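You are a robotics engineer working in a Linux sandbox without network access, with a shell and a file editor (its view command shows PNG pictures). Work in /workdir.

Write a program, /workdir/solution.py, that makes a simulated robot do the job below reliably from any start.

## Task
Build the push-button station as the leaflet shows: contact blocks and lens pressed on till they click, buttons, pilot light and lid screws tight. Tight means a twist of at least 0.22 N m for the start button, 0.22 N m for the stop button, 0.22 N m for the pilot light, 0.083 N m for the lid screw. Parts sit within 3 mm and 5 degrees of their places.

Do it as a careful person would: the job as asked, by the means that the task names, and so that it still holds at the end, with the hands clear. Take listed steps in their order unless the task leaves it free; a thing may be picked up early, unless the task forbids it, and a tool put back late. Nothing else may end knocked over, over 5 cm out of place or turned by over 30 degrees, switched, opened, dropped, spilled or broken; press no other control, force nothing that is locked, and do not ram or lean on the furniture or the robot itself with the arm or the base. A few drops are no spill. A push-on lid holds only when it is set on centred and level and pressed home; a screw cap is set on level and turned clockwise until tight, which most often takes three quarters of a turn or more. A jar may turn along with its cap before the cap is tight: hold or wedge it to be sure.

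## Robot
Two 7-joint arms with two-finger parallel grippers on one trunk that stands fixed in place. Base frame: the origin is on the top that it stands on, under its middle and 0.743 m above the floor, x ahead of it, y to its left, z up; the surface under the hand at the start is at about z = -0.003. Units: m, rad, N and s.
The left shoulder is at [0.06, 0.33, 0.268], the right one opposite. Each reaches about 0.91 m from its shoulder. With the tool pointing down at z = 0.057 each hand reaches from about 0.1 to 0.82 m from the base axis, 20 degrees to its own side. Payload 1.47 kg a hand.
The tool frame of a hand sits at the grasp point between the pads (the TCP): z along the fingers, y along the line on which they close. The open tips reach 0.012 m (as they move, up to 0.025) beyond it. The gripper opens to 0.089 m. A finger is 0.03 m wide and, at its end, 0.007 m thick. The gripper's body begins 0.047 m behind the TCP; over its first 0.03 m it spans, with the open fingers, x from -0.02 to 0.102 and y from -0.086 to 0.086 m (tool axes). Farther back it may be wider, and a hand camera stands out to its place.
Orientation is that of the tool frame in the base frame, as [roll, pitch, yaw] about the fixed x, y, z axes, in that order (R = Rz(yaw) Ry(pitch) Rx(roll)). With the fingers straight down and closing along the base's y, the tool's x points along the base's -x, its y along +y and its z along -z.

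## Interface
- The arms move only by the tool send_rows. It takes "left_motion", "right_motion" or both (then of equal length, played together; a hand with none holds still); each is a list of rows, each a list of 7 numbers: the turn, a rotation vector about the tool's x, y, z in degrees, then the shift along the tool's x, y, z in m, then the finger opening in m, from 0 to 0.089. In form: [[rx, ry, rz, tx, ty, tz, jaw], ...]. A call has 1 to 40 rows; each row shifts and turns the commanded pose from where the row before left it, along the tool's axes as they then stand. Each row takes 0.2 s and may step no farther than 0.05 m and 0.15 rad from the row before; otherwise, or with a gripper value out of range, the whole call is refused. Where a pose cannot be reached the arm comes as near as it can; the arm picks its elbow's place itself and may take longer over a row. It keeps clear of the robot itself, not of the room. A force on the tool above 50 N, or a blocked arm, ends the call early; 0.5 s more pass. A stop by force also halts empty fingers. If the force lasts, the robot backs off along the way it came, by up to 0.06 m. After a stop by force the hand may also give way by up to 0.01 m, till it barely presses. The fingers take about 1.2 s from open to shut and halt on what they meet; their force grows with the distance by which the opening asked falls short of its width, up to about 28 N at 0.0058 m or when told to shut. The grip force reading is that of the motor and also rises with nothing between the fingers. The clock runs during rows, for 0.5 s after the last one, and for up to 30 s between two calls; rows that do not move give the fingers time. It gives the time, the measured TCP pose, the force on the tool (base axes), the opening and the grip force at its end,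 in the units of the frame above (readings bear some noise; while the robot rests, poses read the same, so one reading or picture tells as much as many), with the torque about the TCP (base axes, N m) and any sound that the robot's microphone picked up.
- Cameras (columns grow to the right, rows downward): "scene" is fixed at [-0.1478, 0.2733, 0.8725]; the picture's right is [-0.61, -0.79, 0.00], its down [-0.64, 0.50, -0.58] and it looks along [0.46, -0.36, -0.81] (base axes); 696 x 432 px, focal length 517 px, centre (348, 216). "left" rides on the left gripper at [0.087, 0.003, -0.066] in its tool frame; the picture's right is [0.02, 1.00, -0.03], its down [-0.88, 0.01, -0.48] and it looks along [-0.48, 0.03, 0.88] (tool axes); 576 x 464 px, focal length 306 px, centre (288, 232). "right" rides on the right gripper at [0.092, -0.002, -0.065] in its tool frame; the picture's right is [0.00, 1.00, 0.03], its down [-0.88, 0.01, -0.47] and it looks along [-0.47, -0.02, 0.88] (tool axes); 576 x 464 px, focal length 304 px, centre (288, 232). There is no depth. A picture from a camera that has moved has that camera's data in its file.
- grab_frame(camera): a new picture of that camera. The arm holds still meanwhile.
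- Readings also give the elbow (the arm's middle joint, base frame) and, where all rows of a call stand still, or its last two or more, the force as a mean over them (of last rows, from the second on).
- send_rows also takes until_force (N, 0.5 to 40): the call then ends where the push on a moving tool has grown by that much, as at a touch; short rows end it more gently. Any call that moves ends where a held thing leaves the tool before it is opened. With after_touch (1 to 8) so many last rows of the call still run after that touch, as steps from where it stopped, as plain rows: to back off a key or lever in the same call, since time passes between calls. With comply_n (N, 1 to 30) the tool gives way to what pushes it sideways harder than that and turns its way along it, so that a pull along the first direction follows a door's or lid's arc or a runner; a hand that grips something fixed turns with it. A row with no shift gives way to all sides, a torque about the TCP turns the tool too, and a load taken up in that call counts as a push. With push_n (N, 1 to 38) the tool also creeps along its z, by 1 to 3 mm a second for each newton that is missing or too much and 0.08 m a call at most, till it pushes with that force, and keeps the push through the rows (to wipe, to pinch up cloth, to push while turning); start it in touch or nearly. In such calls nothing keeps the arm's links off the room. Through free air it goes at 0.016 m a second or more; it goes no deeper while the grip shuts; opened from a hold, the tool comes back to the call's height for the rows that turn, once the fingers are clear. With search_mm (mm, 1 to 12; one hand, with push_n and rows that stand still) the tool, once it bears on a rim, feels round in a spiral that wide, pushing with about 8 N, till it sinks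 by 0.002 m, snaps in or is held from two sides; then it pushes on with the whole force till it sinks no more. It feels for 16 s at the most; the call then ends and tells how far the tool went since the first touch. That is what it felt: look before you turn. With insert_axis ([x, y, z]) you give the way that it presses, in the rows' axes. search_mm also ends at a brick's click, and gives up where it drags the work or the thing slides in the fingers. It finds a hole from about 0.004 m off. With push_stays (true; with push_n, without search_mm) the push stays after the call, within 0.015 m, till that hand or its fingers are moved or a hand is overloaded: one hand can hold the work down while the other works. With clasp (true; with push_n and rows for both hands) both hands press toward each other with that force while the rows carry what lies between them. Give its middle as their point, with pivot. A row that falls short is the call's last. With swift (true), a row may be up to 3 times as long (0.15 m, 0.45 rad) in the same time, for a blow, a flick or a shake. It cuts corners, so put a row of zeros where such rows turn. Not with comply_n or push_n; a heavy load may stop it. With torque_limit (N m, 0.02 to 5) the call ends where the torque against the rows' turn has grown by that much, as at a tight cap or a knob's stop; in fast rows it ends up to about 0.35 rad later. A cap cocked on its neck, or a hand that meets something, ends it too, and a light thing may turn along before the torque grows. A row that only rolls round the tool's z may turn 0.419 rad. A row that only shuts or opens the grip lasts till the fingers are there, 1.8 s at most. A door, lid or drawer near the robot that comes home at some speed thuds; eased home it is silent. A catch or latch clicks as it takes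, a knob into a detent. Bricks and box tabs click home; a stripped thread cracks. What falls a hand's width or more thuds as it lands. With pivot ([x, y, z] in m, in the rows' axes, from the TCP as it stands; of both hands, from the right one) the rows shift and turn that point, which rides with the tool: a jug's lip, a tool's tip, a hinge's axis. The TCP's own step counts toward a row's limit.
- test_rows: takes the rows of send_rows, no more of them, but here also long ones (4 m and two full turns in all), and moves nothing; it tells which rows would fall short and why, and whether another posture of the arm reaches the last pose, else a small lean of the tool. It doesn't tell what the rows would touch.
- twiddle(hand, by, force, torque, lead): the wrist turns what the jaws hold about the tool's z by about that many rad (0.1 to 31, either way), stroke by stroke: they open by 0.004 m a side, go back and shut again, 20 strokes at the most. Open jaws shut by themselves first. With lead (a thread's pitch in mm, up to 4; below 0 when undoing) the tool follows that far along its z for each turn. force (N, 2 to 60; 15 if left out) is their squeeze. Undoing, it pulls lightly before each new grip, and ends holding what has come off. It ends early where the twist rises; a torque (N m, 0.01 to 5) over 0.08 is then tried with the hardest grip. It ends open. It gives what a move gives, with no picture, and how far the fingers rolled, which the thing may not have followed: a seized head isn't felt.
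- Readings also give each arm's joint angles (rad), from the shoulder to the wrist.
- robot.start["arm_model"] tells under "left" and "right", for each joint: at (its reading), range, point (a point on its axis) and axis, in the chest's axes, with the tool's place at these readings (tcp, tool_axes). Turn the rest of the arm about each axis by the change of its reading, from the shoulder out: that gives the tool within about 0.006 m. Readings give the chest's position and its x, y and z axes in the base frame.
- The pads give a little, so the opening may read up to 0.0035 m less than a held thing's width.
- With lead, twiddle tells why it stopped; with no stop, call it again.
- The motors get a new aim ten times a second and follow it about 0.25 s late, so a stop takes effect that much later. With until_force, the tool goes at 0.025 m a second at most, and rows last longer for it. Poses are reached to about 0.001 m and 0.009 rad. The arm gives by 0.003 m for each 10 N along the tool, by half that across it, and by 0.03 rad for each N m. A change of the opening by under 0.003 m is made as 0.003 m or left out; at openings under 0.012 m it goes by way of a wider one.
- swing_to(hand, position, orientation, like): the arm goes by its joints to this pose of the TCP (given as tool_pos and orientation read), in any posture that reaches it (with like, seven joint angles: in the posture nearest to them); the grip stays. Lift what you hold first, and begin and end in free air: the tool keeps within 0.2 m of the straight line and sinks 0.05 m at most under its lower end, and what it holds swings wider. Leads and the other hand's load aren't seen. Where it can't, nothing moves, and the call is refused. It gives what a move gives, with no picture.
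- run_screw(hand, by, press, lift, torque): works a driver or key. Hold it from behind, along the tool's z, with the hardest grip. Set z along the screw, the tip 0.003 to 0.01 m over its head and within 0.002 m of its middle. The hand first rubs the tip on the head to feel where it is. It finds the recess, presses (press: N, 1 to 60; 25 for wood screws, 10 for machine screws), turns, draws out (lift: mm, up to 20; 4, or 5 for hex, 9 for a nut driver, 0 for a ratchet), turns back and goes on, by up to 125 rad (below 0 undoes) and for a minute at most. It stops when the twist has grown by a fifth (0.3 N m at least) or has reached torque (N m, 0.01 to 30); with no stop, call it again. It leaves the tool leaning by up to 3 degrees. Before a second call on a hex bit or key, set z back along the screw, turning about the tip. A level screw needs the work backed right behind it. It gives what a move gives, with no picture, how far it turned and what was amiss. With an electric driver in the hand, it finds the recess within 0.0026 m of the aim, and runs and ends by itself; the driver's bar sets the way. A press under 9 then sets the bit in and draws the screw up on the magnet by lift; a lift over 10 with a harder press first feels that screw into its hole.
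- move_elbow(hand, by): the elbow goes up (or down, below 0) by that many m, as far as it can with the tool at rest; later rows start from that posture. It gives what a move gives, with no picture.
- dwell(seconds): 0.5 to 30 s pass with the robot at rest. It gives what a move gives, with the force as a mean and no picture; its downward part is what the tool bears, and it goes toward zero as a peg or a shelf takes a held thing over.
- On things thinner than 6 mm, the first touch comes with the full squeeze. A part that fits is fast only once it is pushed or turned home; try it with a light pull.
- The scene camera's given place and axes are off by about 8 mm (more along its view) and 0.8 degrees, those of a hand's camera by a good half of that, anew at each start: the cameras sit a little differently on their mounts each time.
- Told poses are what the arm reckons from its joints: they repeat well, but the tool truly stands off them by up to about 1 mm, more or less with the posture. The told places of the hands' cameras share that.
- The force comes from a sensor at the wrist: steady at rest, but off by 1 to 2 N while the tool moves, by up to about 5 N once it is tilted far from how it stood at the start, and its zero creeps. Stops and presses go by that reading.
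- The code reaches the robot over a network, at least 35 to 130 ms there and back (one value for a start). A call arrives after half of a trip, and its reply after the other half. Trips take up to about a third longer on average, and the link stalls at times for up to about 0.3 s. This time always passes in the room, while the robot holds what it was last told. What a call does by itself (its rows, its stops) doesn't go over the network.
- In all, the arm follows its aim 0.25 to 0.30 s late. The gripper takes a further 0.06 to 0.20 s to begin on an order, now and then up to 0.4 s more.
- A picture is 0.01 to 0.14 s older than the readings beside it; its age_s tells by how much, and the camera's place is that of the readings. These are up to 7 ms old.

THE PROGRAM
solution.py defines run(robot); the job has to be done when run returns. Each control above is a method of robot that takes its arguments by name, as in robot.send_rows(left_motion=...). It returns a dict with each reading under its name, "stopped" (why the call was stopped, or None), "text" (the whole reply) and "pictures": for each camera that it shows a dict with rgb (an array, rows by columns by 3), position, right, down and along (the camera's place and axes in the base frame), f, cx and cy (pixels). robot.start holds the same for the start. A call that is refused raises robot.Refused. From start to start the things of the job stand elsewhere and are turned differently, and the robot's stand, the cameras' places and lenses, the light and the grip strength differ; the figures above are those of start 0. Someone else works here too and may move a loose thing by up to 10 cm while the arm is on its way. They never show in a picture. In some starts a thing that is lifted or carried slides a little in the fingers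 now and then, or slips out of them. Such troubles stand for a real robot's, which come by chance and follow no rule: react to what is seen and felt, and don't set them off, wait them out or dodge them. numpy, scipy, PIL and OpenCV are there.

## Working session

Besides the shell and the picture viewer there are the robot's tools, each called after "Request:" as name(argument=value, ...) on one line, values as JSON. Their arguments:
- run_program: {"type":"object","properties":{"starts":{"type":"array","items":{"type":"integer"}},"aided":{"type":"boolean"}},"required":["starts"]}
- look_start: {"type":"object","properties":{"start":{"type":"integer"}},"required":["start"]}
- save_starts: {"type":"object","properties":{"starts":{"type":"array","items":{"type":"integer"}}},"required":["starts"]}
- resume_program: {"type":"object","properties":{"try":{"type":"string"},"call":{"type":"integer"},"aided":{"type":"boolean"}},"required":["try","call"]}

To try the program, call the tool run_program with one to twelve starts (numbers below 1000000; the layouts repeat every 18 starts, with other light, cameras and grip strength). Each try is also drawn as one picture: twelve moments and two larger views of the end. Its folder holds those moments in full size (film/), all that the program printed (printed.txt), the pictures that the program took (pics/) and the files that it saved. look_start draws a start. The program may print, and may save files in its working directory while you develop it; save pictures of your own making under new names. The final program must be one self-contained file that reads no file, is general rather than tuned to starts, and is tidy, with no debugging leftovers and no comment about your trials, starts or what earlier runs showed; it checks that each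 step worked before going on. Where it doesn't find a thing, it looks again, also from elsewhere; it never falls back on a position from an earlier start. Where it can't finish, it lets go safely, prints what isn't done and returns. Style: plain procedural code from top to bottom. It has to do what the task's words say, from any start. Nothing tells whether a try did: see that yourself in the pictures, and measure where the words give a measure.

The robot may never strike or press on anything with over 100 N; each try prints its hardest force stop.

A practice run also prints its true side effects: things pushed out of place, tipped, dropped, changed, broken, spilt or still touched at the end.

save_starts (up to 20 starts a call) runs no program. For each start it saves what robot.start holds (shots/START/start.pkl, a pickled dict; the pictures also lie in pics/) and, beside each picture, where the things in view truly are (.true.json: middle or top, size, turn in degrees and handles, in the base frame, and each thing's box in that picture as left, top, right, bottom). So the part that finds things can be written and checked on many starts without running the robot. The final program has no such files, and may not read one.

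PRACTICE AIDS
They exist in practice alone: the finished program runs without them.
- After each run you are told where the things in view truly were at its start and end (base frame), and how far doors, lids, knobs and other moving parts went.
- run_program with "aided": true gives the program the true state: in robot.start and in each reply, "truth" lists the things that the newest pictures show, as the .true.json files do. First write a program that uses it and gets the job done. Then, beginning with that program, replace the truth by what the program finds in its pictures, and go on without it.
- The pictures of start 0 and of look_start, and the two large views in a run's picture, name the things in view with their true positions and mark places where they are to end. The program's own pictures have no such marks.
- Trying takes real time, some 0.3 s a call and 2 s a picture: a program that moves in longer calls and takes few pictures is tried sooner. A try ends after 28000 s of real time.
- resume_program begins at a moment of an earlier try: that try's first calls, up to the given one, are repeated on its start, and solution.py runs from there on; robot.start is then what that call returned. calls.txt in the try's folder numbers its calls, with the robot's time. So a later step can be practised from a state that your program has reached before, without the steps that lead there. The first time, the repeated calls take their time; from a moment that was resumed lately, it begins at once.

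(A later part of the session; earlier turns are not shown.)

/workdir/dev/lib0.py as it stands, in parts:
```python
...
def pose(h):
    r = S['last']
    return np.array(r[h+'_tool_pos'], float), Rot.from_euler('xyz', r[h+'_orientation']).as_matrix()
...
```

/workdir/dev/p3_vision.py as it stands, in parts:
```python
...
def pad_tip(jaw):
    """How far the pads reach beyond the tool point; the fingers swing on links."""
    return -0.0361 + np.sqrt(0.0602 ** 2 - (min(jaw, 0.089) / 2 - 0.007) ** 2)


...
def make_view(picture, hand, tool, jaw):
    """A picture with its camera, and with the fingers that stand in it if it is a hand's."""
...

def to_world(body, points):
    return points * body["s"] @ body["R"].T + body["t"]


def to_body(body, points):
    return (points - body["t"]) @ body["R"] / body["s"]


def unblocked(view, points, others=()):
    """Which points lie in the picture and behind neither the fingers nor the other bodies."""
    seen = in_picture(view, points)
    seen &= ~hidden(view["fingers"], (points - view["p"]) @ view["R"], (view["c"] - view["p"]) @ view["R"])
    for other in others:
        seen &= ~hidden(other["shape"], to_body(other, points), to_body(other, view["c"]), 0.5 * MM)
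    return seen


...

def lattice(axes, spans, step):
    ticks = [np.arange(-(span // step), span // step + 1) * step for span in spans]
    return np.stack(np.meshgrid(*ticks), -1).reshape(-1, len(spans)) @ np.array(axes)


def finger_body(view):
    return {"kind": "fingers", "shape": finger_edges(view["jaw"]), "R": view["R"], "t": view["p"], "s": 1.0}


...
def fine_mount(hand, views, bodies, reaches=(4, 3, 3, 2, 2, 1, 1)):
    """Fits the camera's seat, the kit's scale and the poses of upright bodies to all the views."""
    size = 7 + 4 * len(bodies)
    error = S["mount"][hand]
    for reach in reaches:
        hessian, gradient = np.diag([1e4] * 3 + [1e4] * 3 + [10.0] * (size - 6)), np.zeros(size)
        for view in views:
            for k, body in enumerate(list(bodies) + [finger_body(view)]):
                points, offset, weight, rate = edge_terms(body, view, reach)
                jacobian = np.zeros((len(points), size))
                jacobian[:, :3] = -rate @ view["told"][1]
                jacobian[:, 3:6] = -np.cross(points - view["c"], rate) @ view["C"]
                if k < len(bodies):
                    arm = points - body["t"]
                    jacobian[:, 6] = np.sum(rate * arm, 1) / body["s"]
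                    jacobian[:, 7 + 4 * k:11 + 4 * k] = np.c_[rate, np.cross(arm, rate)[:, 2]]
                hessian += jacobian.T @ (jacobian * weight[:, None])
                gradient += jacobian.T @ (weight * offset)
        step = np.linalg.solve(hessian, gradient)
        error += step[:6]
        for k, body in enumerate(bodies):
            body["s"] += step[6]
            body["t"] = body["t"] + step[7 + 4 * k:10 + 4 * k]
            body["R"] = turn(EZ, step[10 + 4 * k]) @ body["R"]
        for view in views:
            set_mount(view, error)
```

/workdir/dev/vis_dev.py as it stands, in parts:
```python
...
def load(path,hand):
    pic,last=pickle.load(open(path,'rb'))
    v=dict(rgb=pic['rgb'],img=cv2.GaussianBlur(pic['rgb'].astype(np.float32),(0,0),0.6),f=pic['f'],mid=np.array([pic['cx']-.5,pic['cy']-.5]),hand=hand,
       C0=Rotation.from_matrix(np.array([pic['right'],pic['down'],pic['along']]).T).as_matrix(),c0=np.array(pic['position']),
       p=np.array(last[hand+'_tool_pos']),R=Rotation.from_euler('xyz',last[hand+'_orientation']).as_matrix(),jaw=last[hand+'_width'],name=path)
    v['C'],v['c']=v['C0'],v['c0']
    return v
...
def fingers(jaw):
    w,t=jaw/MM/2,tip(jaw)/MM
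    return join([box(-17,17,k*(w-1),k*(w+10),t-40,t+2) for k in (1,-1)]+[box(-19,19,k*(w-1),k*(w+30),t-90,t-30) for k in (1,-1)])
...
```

View /workdir/runs/006_start4/film.png

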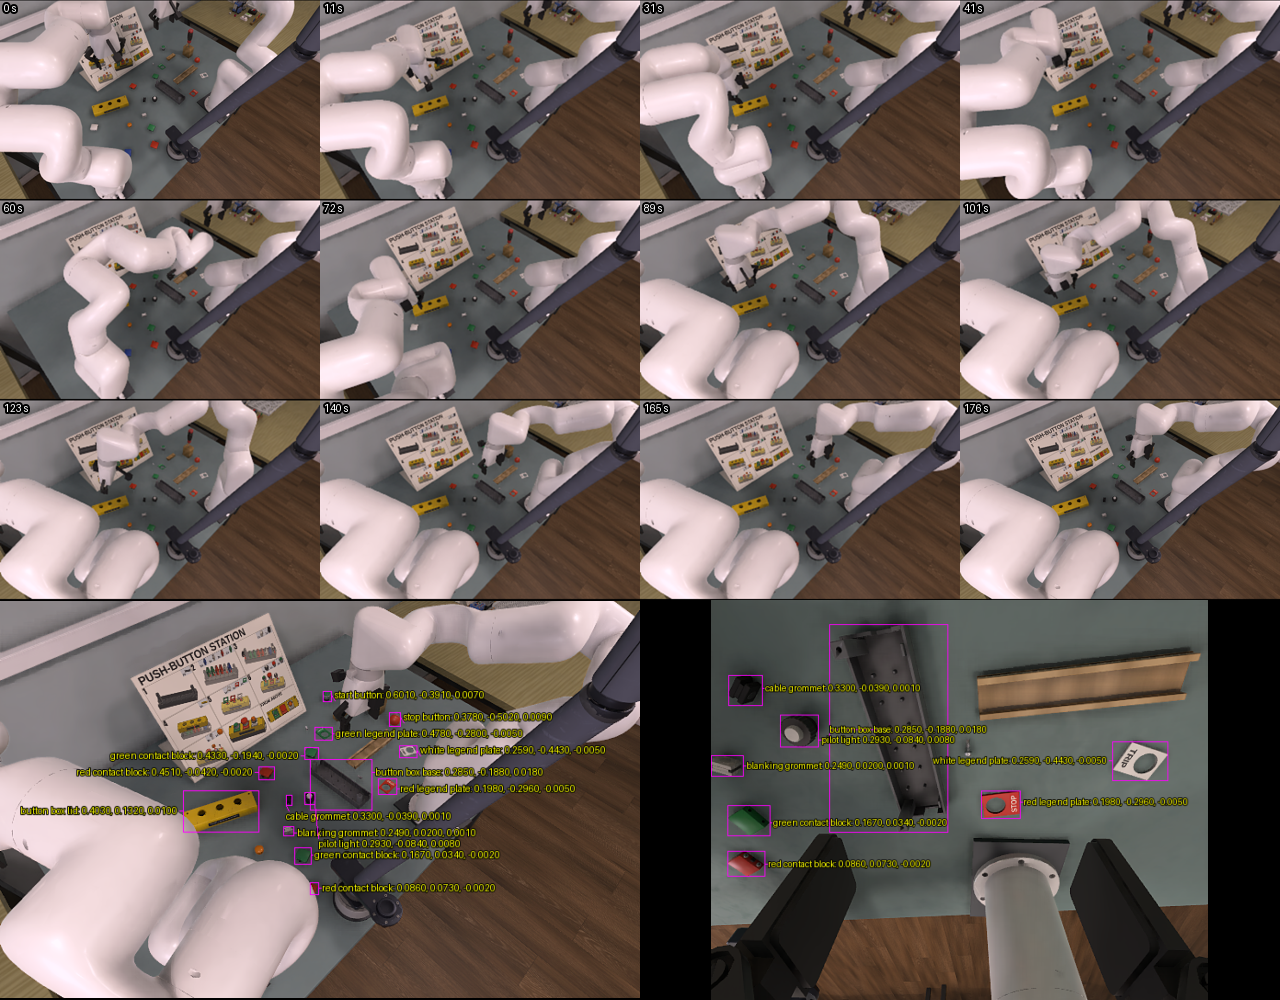

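```bash
mkdir -p /workdir/src /workdir/old && cd /workdir && cp -r dev old/ && cd src && cat > p1_geom.py <<'EOF'
"""Builds the push-button station of the leaflet with two arms and their hand cameras."""
import cv2
import numpy as np
from scipy.spatial.transform import Rotation

MM = 0.001
EX, EY, EZ = np.eye(3)
HANDS = ("left", "right")
COLOURS = ("table", "red", "green", "blue", "white", "black", "yellow", "amber", "metal", "any")
OPEN = 0.089
S = {}


# ---------------------------------------------------------------- geometry

def unit(v):
    v = np.asarray(v, float)
    return v / (np.linalg.norm(v, axis=-1, keepdims=True) + 1e-12)


def norm(v):
    return np.linalg.norm(v, axis=-1)


def vec(x, y, z):
    return np.array([x, y, z], float)


def spin(vector):
    return Rotation.from_rotvec(vector).as_matrix()


def turn(axis, degrees):
    return spin(unit(axis) * np.radians(degrees))


def rotvec(R):
    return Rotation.from_matrix(R).as_rotvec()


def angle_between(a, b):
    return np.degrees(np.arccos(np.clip(unit(a) @ unit(b), -1, 1)))


def heading(v):
    return np.degrees(np.arctan2(v[1], v[0]))


def pointing_down(azimuth, lean=0.0):
    """Tool axes with the camera's side toward the azimuth; a positive lean raises the camera."""
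    return turn(EZ, azimuth) @ np.diag([1.0, -1.0, -1.0]) @ turn(EY, lean)


def lattice(axes, spans, step):
    ticks = [np.arange(-(span // step), span // step + 1) * step for span in spans]
    return np.stack(np.meshgrid(*ticks), -1).reshape(-1, len(spans)) @ np.array(axes)


# ---------------------------------------------------------------- shapes, in mm
# A piece has convex solids (planes), edge samples and skin samples. An edge sample holds its
# point, its tangent, the normals of the two faces that meet there and a flag for edges seen
# only as an outline. A skin sample holds its point, its normal and its colour.

def edge_line(a, b, n1, n2, smooth=0, gap=1.5):
    a, b = np.asarray(a, float), np.asarray(b, float)
    count = int(np.clip(round(norm(b - a) / gap), 2, 50))
    at = (np.arange(count)[:, None] + 0.5) / count
    return np.hstack([a + at * (b - a), np.tile(np.r_[unit(b - a), n1, n2, smooth], (count, 1))])


def spread(low, high, gap=3.5):
    count = int(np.ceil(abs(high - low) / gap))
    return low + (high - low) * (np.arange(count) + 0.5) / max(count, 1)


def box(x0, x1, y0, y1, z0, z1, colour="any", fillet=0.0):
    ends = np.array([sorted((x0, x1)), sorted((y0, y1)), sorted((z0, z1))], float)
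    axes = np.eye(3)
    planes = [np.r_[axes[i] * (2 * k - 1), ends[i, k] * (2 * k - 1) - 0.3 * fillet] for i in range(3) for k in (0, 1)]
    edges, skin = [], []
    for i in range(3):
        j, k = (i + 1) % 3, (i + 2) % 3
        face = np.stack(np.meshgrid(spread(*ends[j]), spread(*ends[k])), -1).reshape(-1, 2) @ axes[[j, k]]
        for u in (0, 1):
            tail = np.r_[axes[i] * (2 * u - 1), COLOURS.index(colour)]
            skin.append(np.c_[face + axes[i] * ends[i, u], np.tile(tail, (len(face), 1))])
        for u, v in ((0, 0), (0, 1), (1, 0), (1, 1)):
            n1, n2 = axes[j] * (2 * u - 1), axes[k] * (2 * v - 1)
            corner = axes[j] * ends[j, u] + axes[k] * ends[k, v] - fillet * (n1 + n2)
            a, b = corner + axes[i] * (ends[i, 0] + fillet), corner + axes[i] * (ends[i, 1] - fillet)
            fan = [n1 * np.cos(w) + n2 * np.sin(w) for w in np.linspace(0, np.pi / 2, 4 if fillet else 2)]
            for m1, m2 in zip(fan, fan[1:]):
                edges.append(edge_line(a + fillet * unit(m1 + m2), b + fillet * unit(m1 + m2), m1, m2, fillet > 0))
    return [np.array(planes)], np.vstack(edges), np.vstack(skin)


def ring(radius, centre, normal=EZ):
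    """A circle drawn on a flat face, such as the rim of a hole."""
    u = unit(np.cross(normal, EY if abs(normal[1]) < 0.5 else EX))
    v = np.cross(normal, u)
    a = np.linspace(0, 2 * np.pi, 16 if radius < 5 else 48, endpoint=False)[:, None]
    out, along = np.cos(a) * u + np.sin(a) * v, np.cos(a) * v - np.sin(a) * u
    edges = np.hstack([centre + radius * out, along, np.tile(np.r_[normal, normal, 0], (len(a), 1))])
    return [], edges, np.zeros((0, 7))


def lathe(profile, colour="any", x=0.0, y=0.0):
    """A turned body; the profile lists (radius, height) from the foot's rim to the top's rim."""
    path = np.array([(0, profile[0][1])] + list(profile) + [(0, profile[-1][1])], float)
    step = np.diff(path, axis=0)
    slope = unit(np.c_[step[:, 1], -step[:, 0]])
    count = 24 if path[:, 0].max() < 5 else 48
    a = np.linspace(0, 2 * np.pi, count, endpoint=False)
    out, centre = np.c_[np.cos(a), np.sin(a), 0 * a], vec(x, y, 0)
    normals = [out * n[0] + EZ * n[1] for n in slope]
    solids, edges, skin = [], [], []
    for i, n in enumerate(normals):
        for share in spread(0, 1, 3 / norm(step[i])):
            r, z = path[i] + share * step[i]
            skin.append(np.c_[centre + out * r + EZ * z, n, 0 * a + COLOURS.index(colour)][::2 if r > 6 else 4])
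        foot, top = (centre + out * r + EZ * z for r, z in path[i:i + 2])
        if i > 0:
            edges.append(np.c_[foot, np.cross(EZ, out), normals[i - 1], n, 0 * a])
        if step[i, 1] > 0:
            n1, n2 = n @ turn(EZ, 180 / count), n @ turn(EZ, -180 / count)
            edges += [edge_line(foot[k], top[k], n1[k], n2[k], 1) for k in range(count)]
            sides = np.c_[n, np.sum(n * foot, 1) - 0.02 * path[i, 0]][::count // 12]
            solids.append(np.vstack([sides, np.r_[EZ, path[i + 1, 1]], np.r_[-EZ, -path[i, 1]]]))
    return solids, np.vstack(edges), np.vstack(skin)


def join(pieces, spots=()):
    """Joins pieces into a shape in metres; spots of (centre, radius, colour) repaint its skin."""
    solids = [solid for piece in pieces for solid in piece[0]]
    edges, skin = (np.vstack([piece[k] for piece in pieces]) for k in (1, 2))
    shape = {"planes": np.vstack(solids) * [1, 1, 1, MM], "first": np.cumsum([0] + [len(s) for s in solids[:-1]])}
    for a, b in ((6, 9), (9, 6)):
        edges = edges[~inside(shape, (edges[:, :3] + 0.1 * edges[:, a:a + 3] - 0.02 * edges[:, b:b + 3]) * MM)]
    skin = skin[~inside(shape, (skin[:, :3] + 0.5 * skin[:, 3:6]) * MM)]
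    for centre, radius, colour in spots:
        skin[norm(skin[:, :3] - centre) < radius, 6] = COLOURS.index(colour)
    shape.update(P=edges[:, :3] * MM, T=edges[:, 3:6], A=edges[:, 6:9], B=edges[:, 9:12], smooth=edges[:, 12] > 0,
                 skin=skin[:, :3] * MM, normal=skin[:, 3:6], colour=skin[:, 6].astype(int))
    points = np.vstack([shape["P"], shape["skin"]])
    shape["cloud"] = points[np.unique(np.round(points / (1.5 * MM)), axis=0, return_index=True)[1]]
    shape["middle"] = (points.min(0) + points.max(0)) / 2
    return shape


def inside(shape, points, margin=0.0):
    height = points @ shape["planes"][:, :3].T - shape["planes"][:, 3]
    return (np.maximum.reduceat(height, shape["first"], axis=1) < margin).any(1)


def hidden(shape, points, eye, margin=-0.15 * MM):
    """Which points the shape hides from the eye; all in the shape's frame."""
    normals = shape["planes"][:, :3].T
    room = shape["planes"][:, 3] + margin - points @ normals
    rate = (eye - points) @ normals
    rate[np.abs(rate) < 1e-9] = 1e-9
    t = room / rate
    enter = np.maximum.reduceat(np.where(rate < 0, t, 0), shape["first"], axis=1)
    leave = np.minimum.reduceat(np.where(rate > 0, t, 1), shape["first"], axis=1)
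    return (leave > np.maximum(enter, 0)).any(1)


def to_world(body, points):
    return points * S["scale"] @ body["R"].T + body["t"]


def to_body(body, points):
    return (points - body["t"]) @ body["R"] / S["scale"]


def middle(body):
    return to_world(body, body["shape"]["middle"])

EOF
cat > p2_parts.py <<'EOF'

# ---------------------------------------------------------------- the kit at scale 1
# Each part stands upright on its origin; +y is the back of the station.

def base_shape():
    pieces = [box(-100, 100, -29, 29, 0.5, 3.6, "black"), box(-100, 100, -29, -26.1, 3.6, 24, "black"),
              box(-100, 100, 26.1, 29, 3.6, 24, "black")]
    for k in (-1, 1):
        ends = (k * 100, k * 97.1)
        pieces += [box(*ends, -26.1, -18.2, 3.6, 24, "black"), box(*ends, 0.2, 26.1, 3.6, 24, "black"),
                   box(*ends, -18.2, 0.2, 3.6, 8, "black"), box(k * 84, k * 96, 13, 25, 3.6, 55, "black"),
                   ring(2, vec(k * 90, 19, 55)), box(k * 77.2, k * 87.1, -25.35, -23.2, 3.6, 28, "black")]
        pieces += [lathe([(1.4, 3.6), (1.4, 11)], "black", 26 * i - 65, 4 + k * 11) for i in range(6)]
    return join(pieces)


def lid_shape():
    pieces = [box(-100, 100, -29.1, 29.1, 0, 33.9, "yellow", 2)] + [ring(2.5, vec(x, 19, 33.9)) for x in (-90, 90)]
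    for x in (-52, 0, 52):
        pieces += [lathe([(12.9, 33.9), (12.9, 36.4)], "yellow", x, 4), ring(10.9, vec(x, 4, 36.4))]
    holes = [(vec(x, 4, 36.4), 11.5, "any") for x in (-52, 0, 52)]
    return join(pieces, holes + [(vec(x, -29, 17), 12, "any") for x in range(-50, 51, 10)])


def block_shape(colour):
    pieces = [box(-5.7, 5.7, -17.9, 17.9, 0, 33, colour), box(-2.8, 2.8, -2.8, 2.8, 33, 37, "black")]
    spots = []
    for k in (-1, 1):
        pieces += [ring(2, vec(0, k * 11, 0), -EZ), ring(3.2, vec(0, k * 11.6, 33))]
        spots += [(vec(0, k * 11, 0), 3, "any"), (vec(0, k * 11.6, 33), 4.5, "any"), (vec(0, k * 19.5, 25), 6, "any")]
    return join(pieces, spots)


def grommet_shape(colour):
    return join([box(k * 1.9, k * 7, -11.9, 11.9, 0, 18, colour, 1) for k in (1, -1)]
                + [box(-1.9, 1.9, -8.7, 8.7, 1, 16.5, "any")])


def plate_shape(colour):
    return join([box(-18, 18, -31.2, 16.8, 0, 4, colour), ring(13.1, 4 * EZ)],
                [(4 * EZ, 14, "any"), (4 * EZ, 9, "table")] + [(vec(x, -24, 4), 5.5, "any") for x in range(-12, 13, 4)])


def button_shape(collar, *head):
    return join([lathe([(10.5, 0), (10.5, 13.3)], "black"), lathe([(15.5, 13.3), (15.5, 25.2)], collar), *head])


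def kit_shapes():
    shapes = {"base": base_shape(), "lid": lid_shape(),
              "start button": button_shape("metal", lathe([(12, 25.2), (12, 30.5), (10.5, 31.5)], "green")),
              "pilot button": button_shape("black", lathe([(7, 25.2), (7, 32), (5.5, 33)], "white")),
              "stop button": button_shape("metal", lathe([(9, 25.2), (9, 31)], "black"),
                                          lathe([(19, 31), (19, 41), (15.5, 44.8), (8, 47)], "red")),
              "lens": join([lathe([(12, 0), (12, 11.7), (7.5, 14.4)], "amber")]),
              "screw": join([lathe([(2.2, 0), (2.2, 13)], "metal"), lathe([(4.5, 13), (4.5, 16), (3, 17.5)], "metal")])}
    shapes.update({f"{colour} block": block_shape(colour) for colour in ("green", "red", "white", "blue")})
    shapes.update({f"{colour} plate": plate_shape(colour) for colour in ("green", "red", "white")})
    shapes.update({f"{colour} grommet": grommet_shape(colour) for colour in ("black", "white")})
    return shapes

EOF
cat > p4_motion.py <<'EOF'

# ---------------------------------------------------------------- arms: kinematics and room

def load_arms(start):
    chest, axes = np.array(start["chest position"]), np.array(start["chest axes"]).T
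    S["arm"] = {}
    for hand in HANDS:
        model = start["arm_model"][hand]
        S["arm"][hand] = {"at": np.array(model["at"]), "range": np.array(model["range"]),
                          "point": np.array(model["point"]) @ axes.T + chest, "axis": unit(model["axis"]) @ axes.T,
                          "tcp": axes @ model["tcp"] + chest, "R": spin(rotvec(axes @ np.array(model["tool_axes"]).T))}


def shoulder(hand):
    return S["arm"][hand]["point"][0]


def forward(hand, q):
    """Tool places, tool axes, joint points and joint axes for an array of postures."""
    arm = S["arm"][hand]
    R, t, points, axes = np.tile(np.eye(3), (len(q), 1, 1)), np.zeros((len(q), 3)), [], []
    for i, (point, axis) in enumerate(zip(arm["point"], arm["axis"])):
        points.append(R @ point + t)
        axes.append(R @ axis)
        R = R @ spin(np.outer(q[:, i] - arm["at"][i], axis))
        t = points[-1] - R @ point
    return R @ arm["tcp"] + t, R @ arm["R"], np.stack(points, 1), np.stack(axes, 1)


def inverse(hand, p, R, q, rounds=30):
    """Postures with a high elbow for arrays of poses, starting from q, and what they miss by."""
    low, high = S["arm"][hand]["range"].T + [[0.1], [-0.1]]
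    for k in range(rounds):
        p0, R0, points, axes = forward(hand, q)
        miss = np.c_[p - p0, 0.3 * rotvec(R @ R0.transpose(0, 2, 1))][..., None]
        JT = np.concatenate([np.cross(axes, p0[:, None] - points), 0.3 * axes], 2)
        J = JT.transpose(0, 2, 1)
        drift = (-q * [0, 0, 0.3, 0, 0.05, 0, 0] * (k < rounds - 5))[..., None]
        step = (drift + JT @ np.linalg.solve(J @ JT + 1e-4 * np.eye(6), miss - J @ drift))[..., 0]
        q = np.clip(q + step / np.maximum(1, np.abs(step).max(1, keepdims=True) / 0.5), low, high)
    return q, norm(miss[..., 0])


def strain(hand, q):
    """A cost that grows as postures near a joint's stop, a stretched arm or a straight wrist."""
    low, high = S["arm"][hand]["range"].T
    slack = np.minimum(q - low, high - q)
    return (np.sum(np.maximum(0.45 - slack, 0) ** 2, 1) * 12 + np.abs(q[:, 2]) + 0.25 * np.abs(q[:, 4])
            + 0.08 * np.abs(q[:, 6]) + 4 * np.maximum(0.9 - q[:, 3], 0) + 3 * np.maximum(0.45 - np.abs(q[:, 5]), 0))


def postures(hand, poses):
    """The easiest posture for each pose and its cost, which is infinite out of reach."""
    p, R = (np.array([pose[k] for pose in poses]) for k in (0, 1))
    wrist = p - 0.25 * R[:, :, 2] - shoulder(hand)
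    swivel = np.arctan2(wrist[:, 1], wrist[:, 0]) * np.sign(S["arm"][hand]["axis"][0][2])
    seeds = np.repeat([[0, 0, 0, 2, 0, 1.2, roll] for roll in (-2.0, 0.0, 2.0)], len(p), axis=0)
    seeds[:, 0] = np.tile(swivel, 3)
    q, miss = inverse(hand, np.tile(p, (3, 1)), np.tile(R, (3, 1, 1)), seeds)
    cost = np.where(miss < 0.5 * MM, strain(hand, q), np.inf).reshape(3, -1)
    return q.reshape(3, -1, 7)[cost.argmin(0), np.arange(len(p))], cost.min(0)


def gripper_boxes(jaw):
    """Low and high corners of the boxes that hold one half of the gripper, in tool axes."""
    w, t = jaw / MM / 2, pad_tip(jaw) / MM
    return np.array([[(-15.7, w, -47), (15.7, w + 7, t + 1)], [(-7.5, w, -47), (7.5, w + 14, t - 14)],
                     [(-19, w, -47), (19, w + 28, t - 38)], [(-20, 0, -80), (20, max(w + 42, 60), -47)],
                     [(20, 0, -140), (102, 24, -47)], [(-40, 0, -150), (40, 60, -77)],
                     [(-46, 0, -290), (46, 46, -150)]]) * MM


def clearance(p, R, jaw, cloud):
    """The gripper's distance from the cloud; the table counts for all but the fingers."""
    boxes = gripper_boxes(jaw)
    ups = np.array([R[2], R[2] * [1, -1, 1]])[:, None]
    least = p[2] - S["table"] + np.minimum(boxes[2:, 0] * ups, boxes[2:, 1] * ups).sum(-1).min()
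    local = (cloud - p) @ R
    local[:, 1] = np.abs(local[:, 1])
    local = local[(local[:, 1] < 0.13) & (np.abs(local[:, 0] - 0.03) < 0.12) & (local[:, 2] < 0.07)]
    for k, (low, high) in enumerate(boxes):
        out = np.maximum(low - local, local - high)
        gap = norm(np.maximum(out, 0)).min(initial=0.04)
        least = min(least, gap if k < 3 else gap - 4 * MM)
    return min(least, 0.036)


def arm_clearance(hand, q, cloud):
    """The distance of the wrist and forearm from the table and the cloud, for one posture."""
    points = forward(hand, q[None])[2][0]
    spine = points[5] + np.linspace(0, 1, 6)[:, None] * (points[3] - points[5])
    tall = cloud[cloud[:, 2] > spine[:, 2].min() - 0.11]
    return min(norm(tall[:, None] - spine).min(initial=1.0), spine[:, 2].min() - S["table"]) - 0.07


def obstacles(without=(), coarse=False):
    """Points on the fixtures and on the parts that are not in a hand."""
    parts = [part for part in S["parts"] if part["t"] is not None and "held" not in part
             and not any(part is other for other in without)]
    cloud = np.vstack([S["fixtures"]] + [to_world(part, part["shape"]["cloud"]) for part in parts])
    if coarse:
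        cell = np.floor(cloud / 0.012).astype(np.int64) @ [1, 1000, 1000000]
        cloud = cloud[np.unique(cell, return_index=True)[1]]
    return cloud


# ---------------------------------------------------------------- arms: moves

def command(control, **arguments):
    S["last"] = getattr(S["robot"], control)(**arguments)
    return S["last"]


def reading(hand, name):
    return np.array(S["last"][f"{hand}_{name}"], float)


def tool(hand):
    return reading(hand, "tool_pos"), Rotation.from_euler("xyz", reading(hand, "orientation")).as_matrix()


def send(hand, rows, **options):
    for first in range(0, len(rows), 40):
        motion = [[float(value) for value in row] for row in rows[first:first + 40]]
        reply = command("send_rows", **{f"{hand}_motion": motion}, **options)
        if reply["stopped"]:
            break
    return reply


def hold_still(hand, rows=1, **options):
    return send(hand, [[0] * 6 + [S["jaw"][hand]]] * rows, **options)


def set_jaw(hand, jaw):
    S["jaw"][hand] = float(np.clip(jaw, 0, OPEN))
    hold_still(hand)
    return float(reading(hand, "width"))


def move(hand, p, R=None, step=0.035, **options):
    """Takes the tool along a straight line."""
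    p0, R0 = tool(hand)
    swing = np.zeros(3) if R is None else rotvec(R0.T @ R)
    count = int(np.ceil(max(norm(p - p0) / step, norm(swing) / 0.13, 1)))
    rows = [[*np.degrees(swing / count), *((p - p0) @ R0 @ spin(swing * k / count) / count), S["jaw"][hand]]
            for k in range(count)]
    return send(hand, rows, **options)


def settle(hand, p, R, tolerance=0.25 * MM):
    """Corrects the tool's pose till it reads as asked."""
    for _ in range(4):
        p0, R0 = tool(hand)
        if norm(p - p0) < tolerance and norm(rotvec(R0.T @ R)) < 0.005:
            break
        move(hand, p, R)


def line_poses(start, end, gap=0.03):
    swing = rotvec(start[1].T @ end[1])
    shares = np.linspace(0, 1, int(max(norm(end[0] - start[0]) / gap, norm(swing) / 0.25)) + 2)
    return start[0] + np.outer(shares, end[0] - start[0]), start[1] @ spin(np.outer(shares, swing))


def follow(hand, q, start, end):
    """The posture in which a straight move ends, or None where the arm cannot follow it."""
    for p, R in zip(*line_poses(start, end, 0.06)):
        q, miss = inverse(hand, p[None], R[None], q[None], 8)
        q = q[0]
        if miss[0] > MM:
            return None
    return q


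def path_clearance(hand, places, axes, cloud):
    """The least room that the gripper and what it holds have along these poses."""
    least = min(clearance(p, R, max(S["jaw"][hand], 0.04), cloud) for p, R in zip(places, axes))
    for part in S["parts"]:
        if part.get("held") == hand:
            offset, axes_in_hand = part["in hand"]
            points = part["shape"]["cloud"][::len(part["shape"]["cloud"]) // 40] * S["scale"] @ axes_in_hand.T + offset
            for p, R in zip(places, axes):
                world = points @ R.T + p
                near = cloud[(cloud[:, 2] > world[:, 2].min() - 0.04) & (norm(cloud - p) < 0.2)]
                least = min(least, norm(near[:, None] - world).min(initial=1.0) - 0.008, world[:, 2].min() - S["table"])
    return least


def raised(hand, pose, height):
    """The pose lifted to a height, and drawn toward the shoulder if the arm is too short for it."""
    p, R = vec(*pose[0][:2], max(pose[0][2], height)), pose[1]
    wrist = p - 0.25 * R[:, 2] - shoulder(hand)
    excess = norm(wrist[:2]) - np.sqrt(max(0.68 ** 2 - wrist[2] ** 2, 0.01))
    return p - unit(wrist * [1, 1, 0]) * np.clip(excess, 0, p[2] - pose[0][2]), R


def swing_clearance(hand, q0, q1, cloud):
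    path = q0 + np.outer(np.linspace(0, 1, int(np.abs(q1 - q0).max() / 0.12) + 4), q1 - q0)
    places, axes = forward(hand, path)[:2]
    if places[:, 2].min() < min(places[0, 2], places[-1, 2]) - 0.04:
        return -1.0
    return min(path_clearance(hand, places, axes, cloud), min(arm_clearance(hand, q, cloud) for q in path[::2]))


def travel(hand, p, R):
    """Takes the hand from free air to a pose in free air, over whatever stands between."""
    if S["working"] != hand:
        idle, S["working"] = S["working"], hand
        park(idle)
    return fly(hand, p, R)


def park(hand):
    side = np.sign(shoulder(hand)[1])
    fly(hand, shoulder(hand) + vec(0.06, side * 0.34, 0.08), pointing_down(side * 80))


def fly(hand, p, R):
    cloud, start, q0 = obstacles(coarse=True), tool(hand), reading(hand, "joint angles")
    q1 = postures(hand, [(p, R)])[0][0]
    if norm(p - start[0]) < 0.15 and norm(rotvec(start[1].T @ R)) < 0.6:
        places, axes = line_poses(start, (p, R), 0.015)
        q = follow(hand, q0, start, (p, R))
        room = min(0.02, 0.8 * path_clearance(hand, places[[0, -1]], axes[[0, -1]], cloud))
        if q is not None and np.abs(q - q1).max() < 0.5 and path_clearance(hand, places, axes, cloud) >= room:
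            return not move(hand, p, R)["stopped"]
    for height in S["table"] + np.array([0.1, 0.14, 0.19, 0.25, 0.32, 0.39]):
        over_start, over_goal = raised(hand, start, height), raised(hand, (p, R), height)
        qa, qb = follow(hand, q0, start, over_start), follow(hand, q1, (p, R), over_goal)
        if qb is None or swing_clearance(hand, q0 if qa is None else qa, qb, cloud) < (0.025 if height < 0.35 else 0):
            continue
        if norm(over_start[0] - tool(hand)[0]) > 5 * MM and move(hand, *over_start)["stopped"]:
            return False
        try:
            command("swing_to", hand=hand, position=over_goal[0].tolist(), like=qb.tolist(),
                    orientation=Rotation.from_matrix(R).as_euler("xyz").tolist())
        except S["robot"].Refused:
            continue
        if not S["last"]["stopped"] and norm(over_goal[0] - p) > 2 * MM:
            move(hand, p, R)
        return not S["last"]["stopped"] and norm(tool(hand)[0] - p) < 0.01
    return False

EOF
python - <<'EOF'
import re
s=open('/workdir/dev/p3_vision.py').read()
a=s.index('def to_world'); b=s.index('def unblocked')
s=s[:a]+s[b:]
a=s.index('def lattice'); b=s.index('def finger_body')
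s=s[:a]+s[b:]
open('/workdir/src/p3_vision.py','w').write(s)
EOF
head -30 p3_vision.py
```

```text
# ---------------------------------------------------------------- pictures and edge fitting

def pad_tip(jaw):
    """How far the pads reach beyond the tool point; the fingers swing on links."""
    return -0.0361 + np.sqrt(0.0602 ** 2 - (min(jaw, 0.089) / 2 - 0.007) ** 2)


def finger_solids(jaw):
    w, t = jaw / MM / 2, pad_tip(jaw) / MM
    return join([box(-16.5, 16.5, k * (w - 0.6), k * (w + 8), t - 45, t + 1.5) for k in (1, -1)]
                + [box(-9, 9, k * w, k * (w + 15), t - 45, t - 13) for k in (1, -1)]
                + [box(-19, 19, k * (w - 3), k * (w + 32), t - 90, t - 36) for k in (1, -1)])


def finger_edges(jaw):
    w, t = jaw / MM / 2, pad_tip(jaw) / MM
    solids, edges = [], []
    for k in (1, -1):
        out, pad = k * EY, k * (w + 0.12)
        edges += [edge_line((-11, pad, t), (11, pad, t), -out, EZ, gap=0.6),
                  edge_line((-14.6, pad, t - 35), (-14.6, pad, t - 3), -out, -EX, gap=1),
                  edge_line((14.6, pad, t - 35), (14.6, pad, t - 3), -out, EX, gap=2),
                  edge_line((15.7, k * (w + 7.05), t - 13), (15.7, k * (w + 7.05), t - 1.5), out, EX, gap=0.5),
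                  edge_line((15.7, k * (w + 2.17), t - 35), (15.7, k * (w + 2.17), t - 2), -out, EX, gap=2),
                  edge_line((15.7, k * (w + 3.2), t - 0.9), (15.7, k * (w + 6.2), t - 0.9), EZ, EX, gap=0.3)]
        solids += box(-14, 14, k * (w + 0.5), k * (w + 6.5), t - 45, t - 0.8)[0]
    return join([(solids, np.vstack(edges))])
```

```bash
cd /workdir/src && python - <<'EOF'
s=open('p1_geom.py').read()
s=s.replace('return points * S["scale"] @ body["R"].T + body["t"]','return points * body.get("scale", S["scale"]) @ body["R"].T + body["t"]')
s=s.replace('return (points - body["t"]) @ body["R"] / S["scale"]','return (points - body["t"]) @ body["R"] / body.get("scale", S["scale"])')
open('p1_geom.py','w').write(s)
s=open('p3_vision.py').read()
s=s.replace('return join([(solids, np.vstack(edges))])','return join([(solids, np.vstack(edges), np.zeros((0, 7)))])')
s=s.replace('"t": view["p"], "s": 1.0}','"t": view["p"], "scale": 1.0}')
s=s.replace('''/ body["s"]''','''/ S["scale"]''').replace('''            body["s"] += step[6]\n''','').replace('''        error += step[:6]\n''','''        error += step[:6]\n        S["scale"] += step[6]\n''').replace('turn(EZ, step[10 + 4 * k])','spin(EZ * step[10 + 4 * k])')
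open('p3_vision.py','w').write(s)
EOF
cat > p5_survey.py <<'EOF'

# ---------------------------------------------------------------- looking around

def snap(hand):
    picture = S["robot"].grab_frame(camera=hand)["pictures"][hand]
    return make_view(picture, hand, tool(hand), float(reading(hand, "width")))


def camera_pose(hand, target, distance, R):
    """The tool pose with these axes whose camera has the target in its middle."""
    place, along = S["camera"][hand]
    return target - R @ (place + distance * along), R


def sweep(hand):
    """Pictures of the hand's half of the table, taken from above the tallest things."""
    side, views = np.sign(shoulder(hand)[1]), []
    for x, y in ((0.2, 0.52), (0.42, 0.52), (0.6, 0.48), (0.68, 0.3), (0.62, 0.1), (0.42, 0.1), (0.44, 0.31),
                 (0.26, 0.3), (0.22, 0.1)):
        leans = [(azimuth, lean) for azimuth in range(0, 360, 30) for lean in (0, 14, 28)]
        poses = [camera_pose(hand, vec(x, side * y, 0.41), 0, pointing_down(*lean)) for lean in leans]
        cost = postures(hand, poses)[1] - 0.03 * np.array(leans)[:, 1]
        if np.isfinite(cost.min()) and travel(hand, *poses[cost.argmin()]):
            views.append(snap(hand))
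    return views


def begin(robot):
    S.update(robot=robot, last=robot.start, scale=1.0, table=-0.005, parts=[], working="left", camera={},
             jaw={hand: OPEN for hand in HANDS}, mount={hand: np.zeros(6) for hand in HANDS})
    load_arms(robot.start)
    for hand in HANDS:
        picture, (p, R) = robot.start["pictures"][hand], tool(hand)
        S["camera"][hand] = ((picture["position"] - p) @ R, picture["along"] @ R)
    S["fixtures"] = lattice([EX, EY], [0.4, 0.7], 0.03) + vec(0.5, 0, 0.25)

EOF
cat > ../dev/hooks0.py <<'EOF'

import pickle, time
_LOG=open('log.txt','w')
def log(*a): print(*a,file=_LOG,flush=True)
_command=command; _N=[0]
def command(control, **kw):
    t=time.time(); _N[0]+=1
    try: r=_command(control, **kw)
    except S['robot'].Refused as e:
        log(_N[0],control,'REFUSED',e); raise
    h=kw.get('hand') or ('left' if 'left_motion' in kw else 'right')
    opt={k:(np.round(v,3).tolist() if not isinstance(v,str) else v) for k,v in kw.items() if 'motion' not in k and k not in('hand','like','orientation')}
    extra=[l for l in r['text'].split('\n') if not l.startswith(('clock','left_','right_','chest'))]
    log(_N[0],'%.1f'%r['clock'],control,h[0],len(kw.get(h+'_motion',[])),opt,np.round(np.array(r[h+'_tool_pos'])*1000,1).tolist(),'F',r[h+'_force'],'T',r[h+'_wrist_torque'],'w',r[h+'_width'],'g',r[h+'_grasp_force'],'q',np.round(r[h+'_joint angles'],1).tolist(),*extra)
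    return r
_snap=snap
def snap(hand):
    _N[0]+=1
    picture = S["robot"].grab_frame(camera=hand)["pictures"][hand]
    args=(picture, hand, tool(hand), float(reading(hand, "width")))
    pickle.dump(args,open('v%04d.pkl'%_N[0],'wb')); log(_N[0],'snap',hand)
    return make_view(*args)
def run(robot):
    t0=time.time()
    begin(robot)
    pickle.dump(robot.start,open('start.pkl','wb'))
    for h in HANDS:
        p,R=tool(h); move(h,vec(p[0],p[1],0.35))
    park('right')
    for h in HANDS:
        sweep(h)
        for w in (0.05,0.015): set_jaw(h,w); snap(h)
        set_jaw(h,OPEN)
    log('real',time.time()-t0)
    p,R=tool('right')
    for d in ([0.02,0,0],[0,0.02,0],[0,0,-0.02],[0.001,0,0],[0,0.001,0],[0,0,0.001],[0.05,0,-0.03]):
        p=p+d
        for k in range(4):
            move('right',p,R); p1,R1=tool('right'); log('err',np.round((p1-p)*1000,1),np.round(rotvec(R1@R.T)*1000))
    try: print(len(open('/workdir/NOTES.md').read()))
    except Exception as e: print('read',e)
EOF
cat p1_geom.py p2_parts.py p3_vision.py p4_motion.py p5_survey.py ../dev/hooks0.py > ../solution.py; cd ..; python - <<'EOF'
import pickle,time,numpy as np,os
os.chdir('/tmp')
exec(open('/workdir/solution.py').read())
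class Rb: pass
r=Rb(); r.start=pickle.load(open('/workdir/shots/0/start.pkl','rb'))
t=time.time(); sh=kit_shapes(); print(time.time()-t,{k:(len(v['P']),len(v['skin']),len(v['cloud'])) for k,v in sh.items()})
begin(r)
for hand in HANDS:
  side=np.sign(shoulder(hand)[1])
  for x, y in ((0.2, 0.52), (0.42, 0.52), (0.6, 0.48), (0.68, 0.3), (0.62, 0.1), (0.42, 0.1), (0.44, 0.31),(0.26, 0.3), (0.22, 0.1)):
    t=time.time()
    leans = [(azimuth, lean) for azimuth in range(0, 360, 30) for lean in (0, 14, 28)]
    poses = [camera_pose(hand, vec(x, side * y, 0.41), 0, pointing_down(*lean)) for lean in leans]
    q,c=postures(hand, poses); c=c- 0.03 * np.array(leans)[:, 1]; i=c.argmin()
    print(x,y,leans[i],np.round(c[i],2),np.round(q[i],2),np.round(poses[i][0],3),np.isfinite(c).sum(),round(time.time()-t,2))
  print(postures(hand,[(shoulder(hand) + vec(0.06, side * 0.34, 0.08), pointing_down(side * 80))]))
t=time.time(); make_view(r.start['pictures']['left'],'left',tool('left'),0.089); print(time.time()-t)
EOF
```

```text
0.12198138236999512 {'base': (2938, 4724, 5984), 'lid': (1880, 3988, 4932), 'start button': (1044, 504, 1116), 'pilot button': (1080, 528, 1084), 'stop button': (1656, 804, 1840), 'lens': (552, 264, 620), 'screw': (408, 60, 170), 'green block': (308, 406, 642), 'red block': (308, 406, 642), 'white block': (308, 406, 642), 'blue block': (308, 406, 642), 'green plate': (284, 408, 626), 'red plate': (284, 408, 626), 'white plate': (284, 408, 626), 'black grommet': (772, 262, 636), 'white grommet': (772, 262, 636)}
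0.2 0.52 (90, 28) -0.59 [-0.28 -1.29  0.03  2.74 -0.44  1.56  1.28] [0.197 0.474 0.312] 33 0.01
0.42 0.52 (30, 28) -0.83 [-0.49 -0.8   0.    2.64 -0.02  0.81  0.05] [0.378 0.5   0.312] 33 0.01
0.6 0.48 (30, 28) -0.74 [-0.22 -0.2   0.01  2.19 -0.22  0.7   0.45] [0.558 0.46  0.312] 26 0.01
0.68 0.3 (0, 28) -0.82 [ 0.05 -0.02  0.    2.01 -0.04  0.66  0.08] [0.634 0.303 0.312] 21 0.01
0.62 0.1 (330, 28) -0.79 [ 0.35 -0.06 -0.    2.05  0.13  0.67 -0.25] [0.582 0.126 0.312] 21 0.01
0.42 0.1 (330, 28) -0.82 [ 0.57 -0.71  0.01  2.59 -0.03  0.77  0.07] [0.382 0.126 0.312] 33 0.01
0.44 0.31 (0, 28) -0.82 [ 0.06 -0.91  0.01  2.69 -0.03  0.87  0.08] [0.394 0.313 0.312] 33 0.01
0.26 0.3 (30, 28) -0.56 [ 1.03 -1.35  0.04  2.72 -0.46  1.74  1.48] [0.218 0.28  0.312] 33 0.02
0.22 0.1 (330, 28) -0.63 [ 1.35 -1.25  0.01  2.77 -0.36  1.31  0.87] [0.182 0.126 0.312] 33 0.01
(array([[-1.39688661e+00, -4.47971404e-01, -2.87014617e-05,
         2.12736052e+00,  3.42084332e-05,  1.46216617e+00,
        -1.10426157e-04]]), array([4.60876626e-05]))
0.2 0.52 (270, 28) -0.58 [-0.24 -1.28  0.04  2.74 -0.44  1.57  1.32] [ 0.198 -0.469  0.31 ] 33 0.01
0.42 0.52 (330, 28) -0.82 [-0.48 -0.82  0.01  2.65 -0.03  0.82  0.06] [ 0.375 -0.496  0.31 ] 33 0.01
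0.6 0.48 (330, 28) -0.74 [-0.21 -0.22  0.01  2.21 -0.23  0.69  0.46] [ 0.555 -0.456  0.31 ] 26 0.01
0.68 0.3 (0, 28) -0.82 [ 0.06 -0.03  0.    2.03 -0.04  0.66  0.08] [ 0.629 -0.302  0.31 ] 21 0.01
0.62 0.1 (30, 28) -0.79 [ 0.35 -0.08 -0.    2.07  0.13  0.67 -0.25] [ 0.577 -0.127  0.31 ] 21 0.01
0.42 0.1 (30, 28) -0.82 [ 0.57 -0.73  0.01  2.61 -0.03  0.78  0.07] [ 0.377 -0.127  0.31 ] 33 0.01
0.44 0.31 (0, 28) -0.82 [ 0.07 -0.93  0.01  2.71 -0.03  0.88  0.09] [ 0.389 -0.312  0.31 ] 33 0.01
0.26 0.3 (330, 28) -0.56 [ 1.07 -1.34  0.04  2.72 -0.46  1.75  1.52] [ 0.215 -0.276  0.31 ] 33 0.01
0.22 0.1 (30, 28) -0.62 [ 1.38 -1.26  0.01  2.77 -0.36  1.32  0.9 ] [ 0.177 -0.127  0.31 ] 33 0.01
(array([[-1.39574236e+00, -4.48073831e-01,  1.07543102e-05,
         2.12723529e+00,  5.01130937e-05,  1.46222641e+00,
         6.01144668e-05]]), array([2.8091741e-05]))
0.009244680404663086
```

```bash
cd /workdir/src && python - <<'EOF'
s=open('p4_motion.py').read()
s=s.replace('''+ 0.08 * np.abs(q[:, 6]) + 4 * np.maximum(0.9 - q[:, 3], 0) + 3 * np.maximum(0.45 - np.abs(q[:, 5]), 0))''','''+ 0.08 * np.abs(q[:, 6]) + 4 * np.maximum(0.9 - q[:, 3], 0) + 3 * np.maximum(0.45 - np.abs(q[:, 5]), 0)
            + np.maximum(-0.9 - q[:, 1], 0))''')
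open('p4_motion.py','w').write(s)
s=open('../dev/hooks0.py').read()
s=s.replace('''    picture = S["robot"].grab_frame(camera=hand)["pictures"][hand]
''','''    r = S["robot"].grab_frame(camera=hand); picture=r["pictures"][hand]
    if 'truth' in r: pickle.dump(r['truth'],open('t%04d.pkl'%_N[0],'wb'))
''')
open('../dev/hooks0.py','w').write(s)
EOF
cat p1_geom.py p2_parts.py p3_vision.py p4_motion.py p5_survey.py ../dev/hooks0.py > ../solution.py
```

```text
(no output)
```

Request:
run_program(starts=[0], aided=true)

```text
start 0: the program ran to its end; ended at 94 s after 84 calls; force stops 0; side effects: none; picture: runs/007_start0/film.png
truly, at the start (base frame, m): button box base middle [0.339, -0.104, 0.024], turned -98.0 degrees; cable grommet middle [0.334, 0.081, 0.006], turned -97.0 degrees; blanking grommet middle [0.457, -0.252, 0.006], turned -76.0 degrees; button box lid middle [0.373, 0.236, 0.015], turned -158.0 degrees; green legend plate middle [0.515, -0.371, -0.001], turned 177.0 degrees; red legend plate middle [0.384, -0.471, -0.001], turned -113.0 degrees; white legend plate middle [0.262, -0.249, -0.001], turned -119.0 degrees; green contact block middle [0.375, -0.3, 0.003], turned 163.0 degrees; green contact block middle [0.223, 0.121, 0.003], turned 79.0 degrees; red contact block middle [0.477, 0.1, 0.003], turned 89.0 degrees; red contact block middle [0.445, -0.141, 0.003], turned 160.0 degrees; white contact block middle [0.186, 0.012, 0.003], turned 127.0 degrees; blue contact block middle [0.429, -0.046, 0.003], turned -178.0 degrees; start button middle [0.209, -0.556, 0.013], turned -30.0 degrees; stop button middle [0.431, -0.365, 0.014], turned -80.0 degrees; pilot light middle [0.159, -0.406, 0.013], turned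 155.0 degrees
truly, at the end (base frame, m): button box base middle [0.339, -0.104, 0.024], turned -98.0 degrees; cable grommet middle [0.334, 0.081, 0.006], turned -97.0 degrees; blanking grommet middle [0.457, -0.252, 0.006], turned -76.0 degrees; button box lid middle [0.373, 0.236, 0.015], turned -158.0 degrees; green legend plate middle [0.515, -0.371, -0.001], turned 177.0 degrees; red legend plate middle [0.384, -0.471, -0.001], turned -113.0 degrees; white legend plate middle [0.262, -0.249, -0.001], turned -119.0 degrees; green contact block middle [0.375, -0.3, 0.003], turned 163.0 degrees; green contact block middle [0.223, 0.121, 0.003], turned 79.0 degrees; red contact block middle [0.477, 0.1, 0.003], turned 89.0 degrees; red contact block middle [0.445, -0.141, 0.003], turned 160.0 degrees; white contact block middle [0.186, 0.012, 0.003], turned 127.0 degrees; blue contact block middle [0.429, -0.046, 0.003], turned -178.0 degrees; start button middle [0.209, -0.556, 0.013], turned -30.0 degrees; stop button middle [0.431, -0.365, 0.014], turned -80.0 degrees; pilot light middle [0.159, -0.406, 0.013], turned 155.0 degrees
1552
```

```bash
cd /workdir; cut -c1-200 runs/007_start0/log.txt | awk 'NR<14 || /err|real|REF/' | grep -v send_rows.*xx | head -60; python - <<'EOF'
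import pickle,glob,cv2,numpy as np
fs=sorted(glob.glob('runs/007_start0/v*.pkl'))
ims=[cv2.resize(pickle.load(open(f,'rb'))[0]['rgb'][:,:,::-1],None,fx=0.48,fy=0.48,interpolation=cv2.INTER_AREA) for f in fs]
while len(ims)%5: ims.append(ims[0]*0)
cv2.imwrite('v/a.png',np.vstack([np.hstack(ims[i:i+5]) for i in range(0,len(ims),5)]))
EOF
```

```text
1 1.2 send_rows l 3 {} [454.6, 85.1, 350.7] F [0.2, 0.2, 0.2] T [-0.02, 0.02, 0.0] w 0.0888 g 0.0 q [0.4, -0.0, 0.1, 1.7, 0.0, 1.4, -2.6] left joints allow a turn about the tool's z of: [0.349, -5.585
2 1.9 send_rows r 1 {} [367.6, -280.4, 350.1] F [0.2, -0.4, -0.2] T [0.05, 0.03, 0.0] w 0.0888 g 0.0 q [1.1, -0.7, -0.6, 2.2, -0.4, 1.6, -2.5] right joints allow a turn about the tool's z of: [6.283, 
3 5.6 swing_to r 0 {'position': [0.12, -0.67, 0.348]} [119.7, -669.9, 348.2] F [0.2, 0.2, -0.1] T [-0.03, 0.05, 0.0] w 0.0888 g 0.2 q [-1.3, -0.4, -0.0, 2.1, -0.0, 1.5, 0.0]
4 12.2 swing_to l 0 {'position': [0.246, 0.517, 0.312]} [246.5, 516.3, 311.6] F [1.0, -0.2, -0.5] T [0.02, 0.15, 0.0] w 0.0888 g 0.1 q [-0.6, -0.4, 0.0, 2.2, -0.2, 1.8, 2.6]
5 snap left
6 15.9 swing_to l 0 {'position': [0.378, 0.5, 0.315]} [378.2, 500.1, 315.4] F [-0.6, 0.5, 0.0] T [-0.07, -0.09, -0.04] w 0.0888 g 0.0 q [-0.5, -0.8, -0.0, 2.6, -0.0, 0.8, 0.1]
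7 16.7 send_rows l 1 {} [378.4, 500.0, 310.7] F [-0.6, 0.5, 0.3] T [-0.07, -0.06, -0.04] w 0.0888 g 0.0 q [-0.5, -0.8, -0.0, 2.6, -0.0, 0.8, 0.1] left joints allow a turn about the tool's z of: [4.014
8 snap left
9 19.0 swing_to l 0 {'position': [0.558, 0.46, 0.312]} [557.6, 460.4, 311.0] F [-0.7, 0.4, 0.3] T [-0.08, -0.07, -0.03] w 0.0888 g 0.0 q [-0.2, -0.2, 0.0, 2.2, -0.2, 0.7, 0.5]
10 snap left
11 21.0 swing_to l 0 {'position': [0.634, 0.303, 0.312]} [633.3, 304.8, 311.1] F [-0.4, 0.4, 0.1] T [-0.04, -0.04, -0.01] w 0.0888 g 0.0 q [-0.0, -0.0, 0.1, 2.0, -0.0, 0.7, 0.1]
12 snap left
13 23.1 swing_to l 0 {'position': [0.582, 0.126, 0.312]} [582.3, 126.6, 311.6] F [-0.2, 0.0, 0.1] T [-0.01, -0.02, 0.02] w 0.0888 g 0.1 q [0.3, -0.1, 0.0, 2.0, 0.1, 0.7, -0.3]
real 46.38395667076111
err [0.7 0.4 0.3] [ 0.  2. -2.]
err [-0.2 -0.7  0.3] [0. 0. 0.]
err [-0.2  0.8  0.4] [-0.  1.  0.]
err [-0.1 -0.5 -0.7] [0. 0. 0.]
err [-0.1  0.3  0.5] [-2.  0. -1.]
err [ 0.   0.3 -0.5] [0. 0. 0.]
err [ 1.1 -0.3  0.5] [0. 0. 0.]
err [-0.9  0.  -1. ] [ 0.  2. -2.]
err [0.1 0.3 0.7] [ 1.  0. 10.]
err [-0.4 -0.4 -0.6] [ 2. -0. -5.]
err [0.5 0.2 0.8] [ 2. -1. -5.]
err [ 0.4  0.4 -0.5] [2. 0. 6.]
err [-0.6 -0.6  0.2] [ 2. -2. -2.]
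err [0.1 0.1 0.2] [ 2. -0. -3.]
err [0.  0.3 0.2] [-11.  -2.   4.]
err [-0.2 -0.6 -0.3] [ 2. -0. -3.]
err [ 0.5  0.5 -0.5] [1. 0. 6.]
err [-0.3 -0.6  0.4] [ 0. -0. -2.]
err [0.7 0.4 0.4] [ 2. -0. -3.]
err [-1.2  0.4 -0.6] [2. 0. 5.]
err [-0.1 -0.3  0.5] [-6.  5. -3.]
err [ 0.4  0.  -0.9] [ 2. -0. -3.]
err [0.1 0.  0.3] [2. 0. 5.]
err [ 0.2 -0.1  0.2] [ 2. -0. -3.]
err [0.8 0.5 0.1] [-4. -3.  7.]
err [-1.2 -0.7 -0.1] [ 2.  4. -3.]
err [0.8 0.5 0. ] [-5. -5. -1.]
err [-0.6  0.1 -0.2] [ 8. -2. -1.]
```

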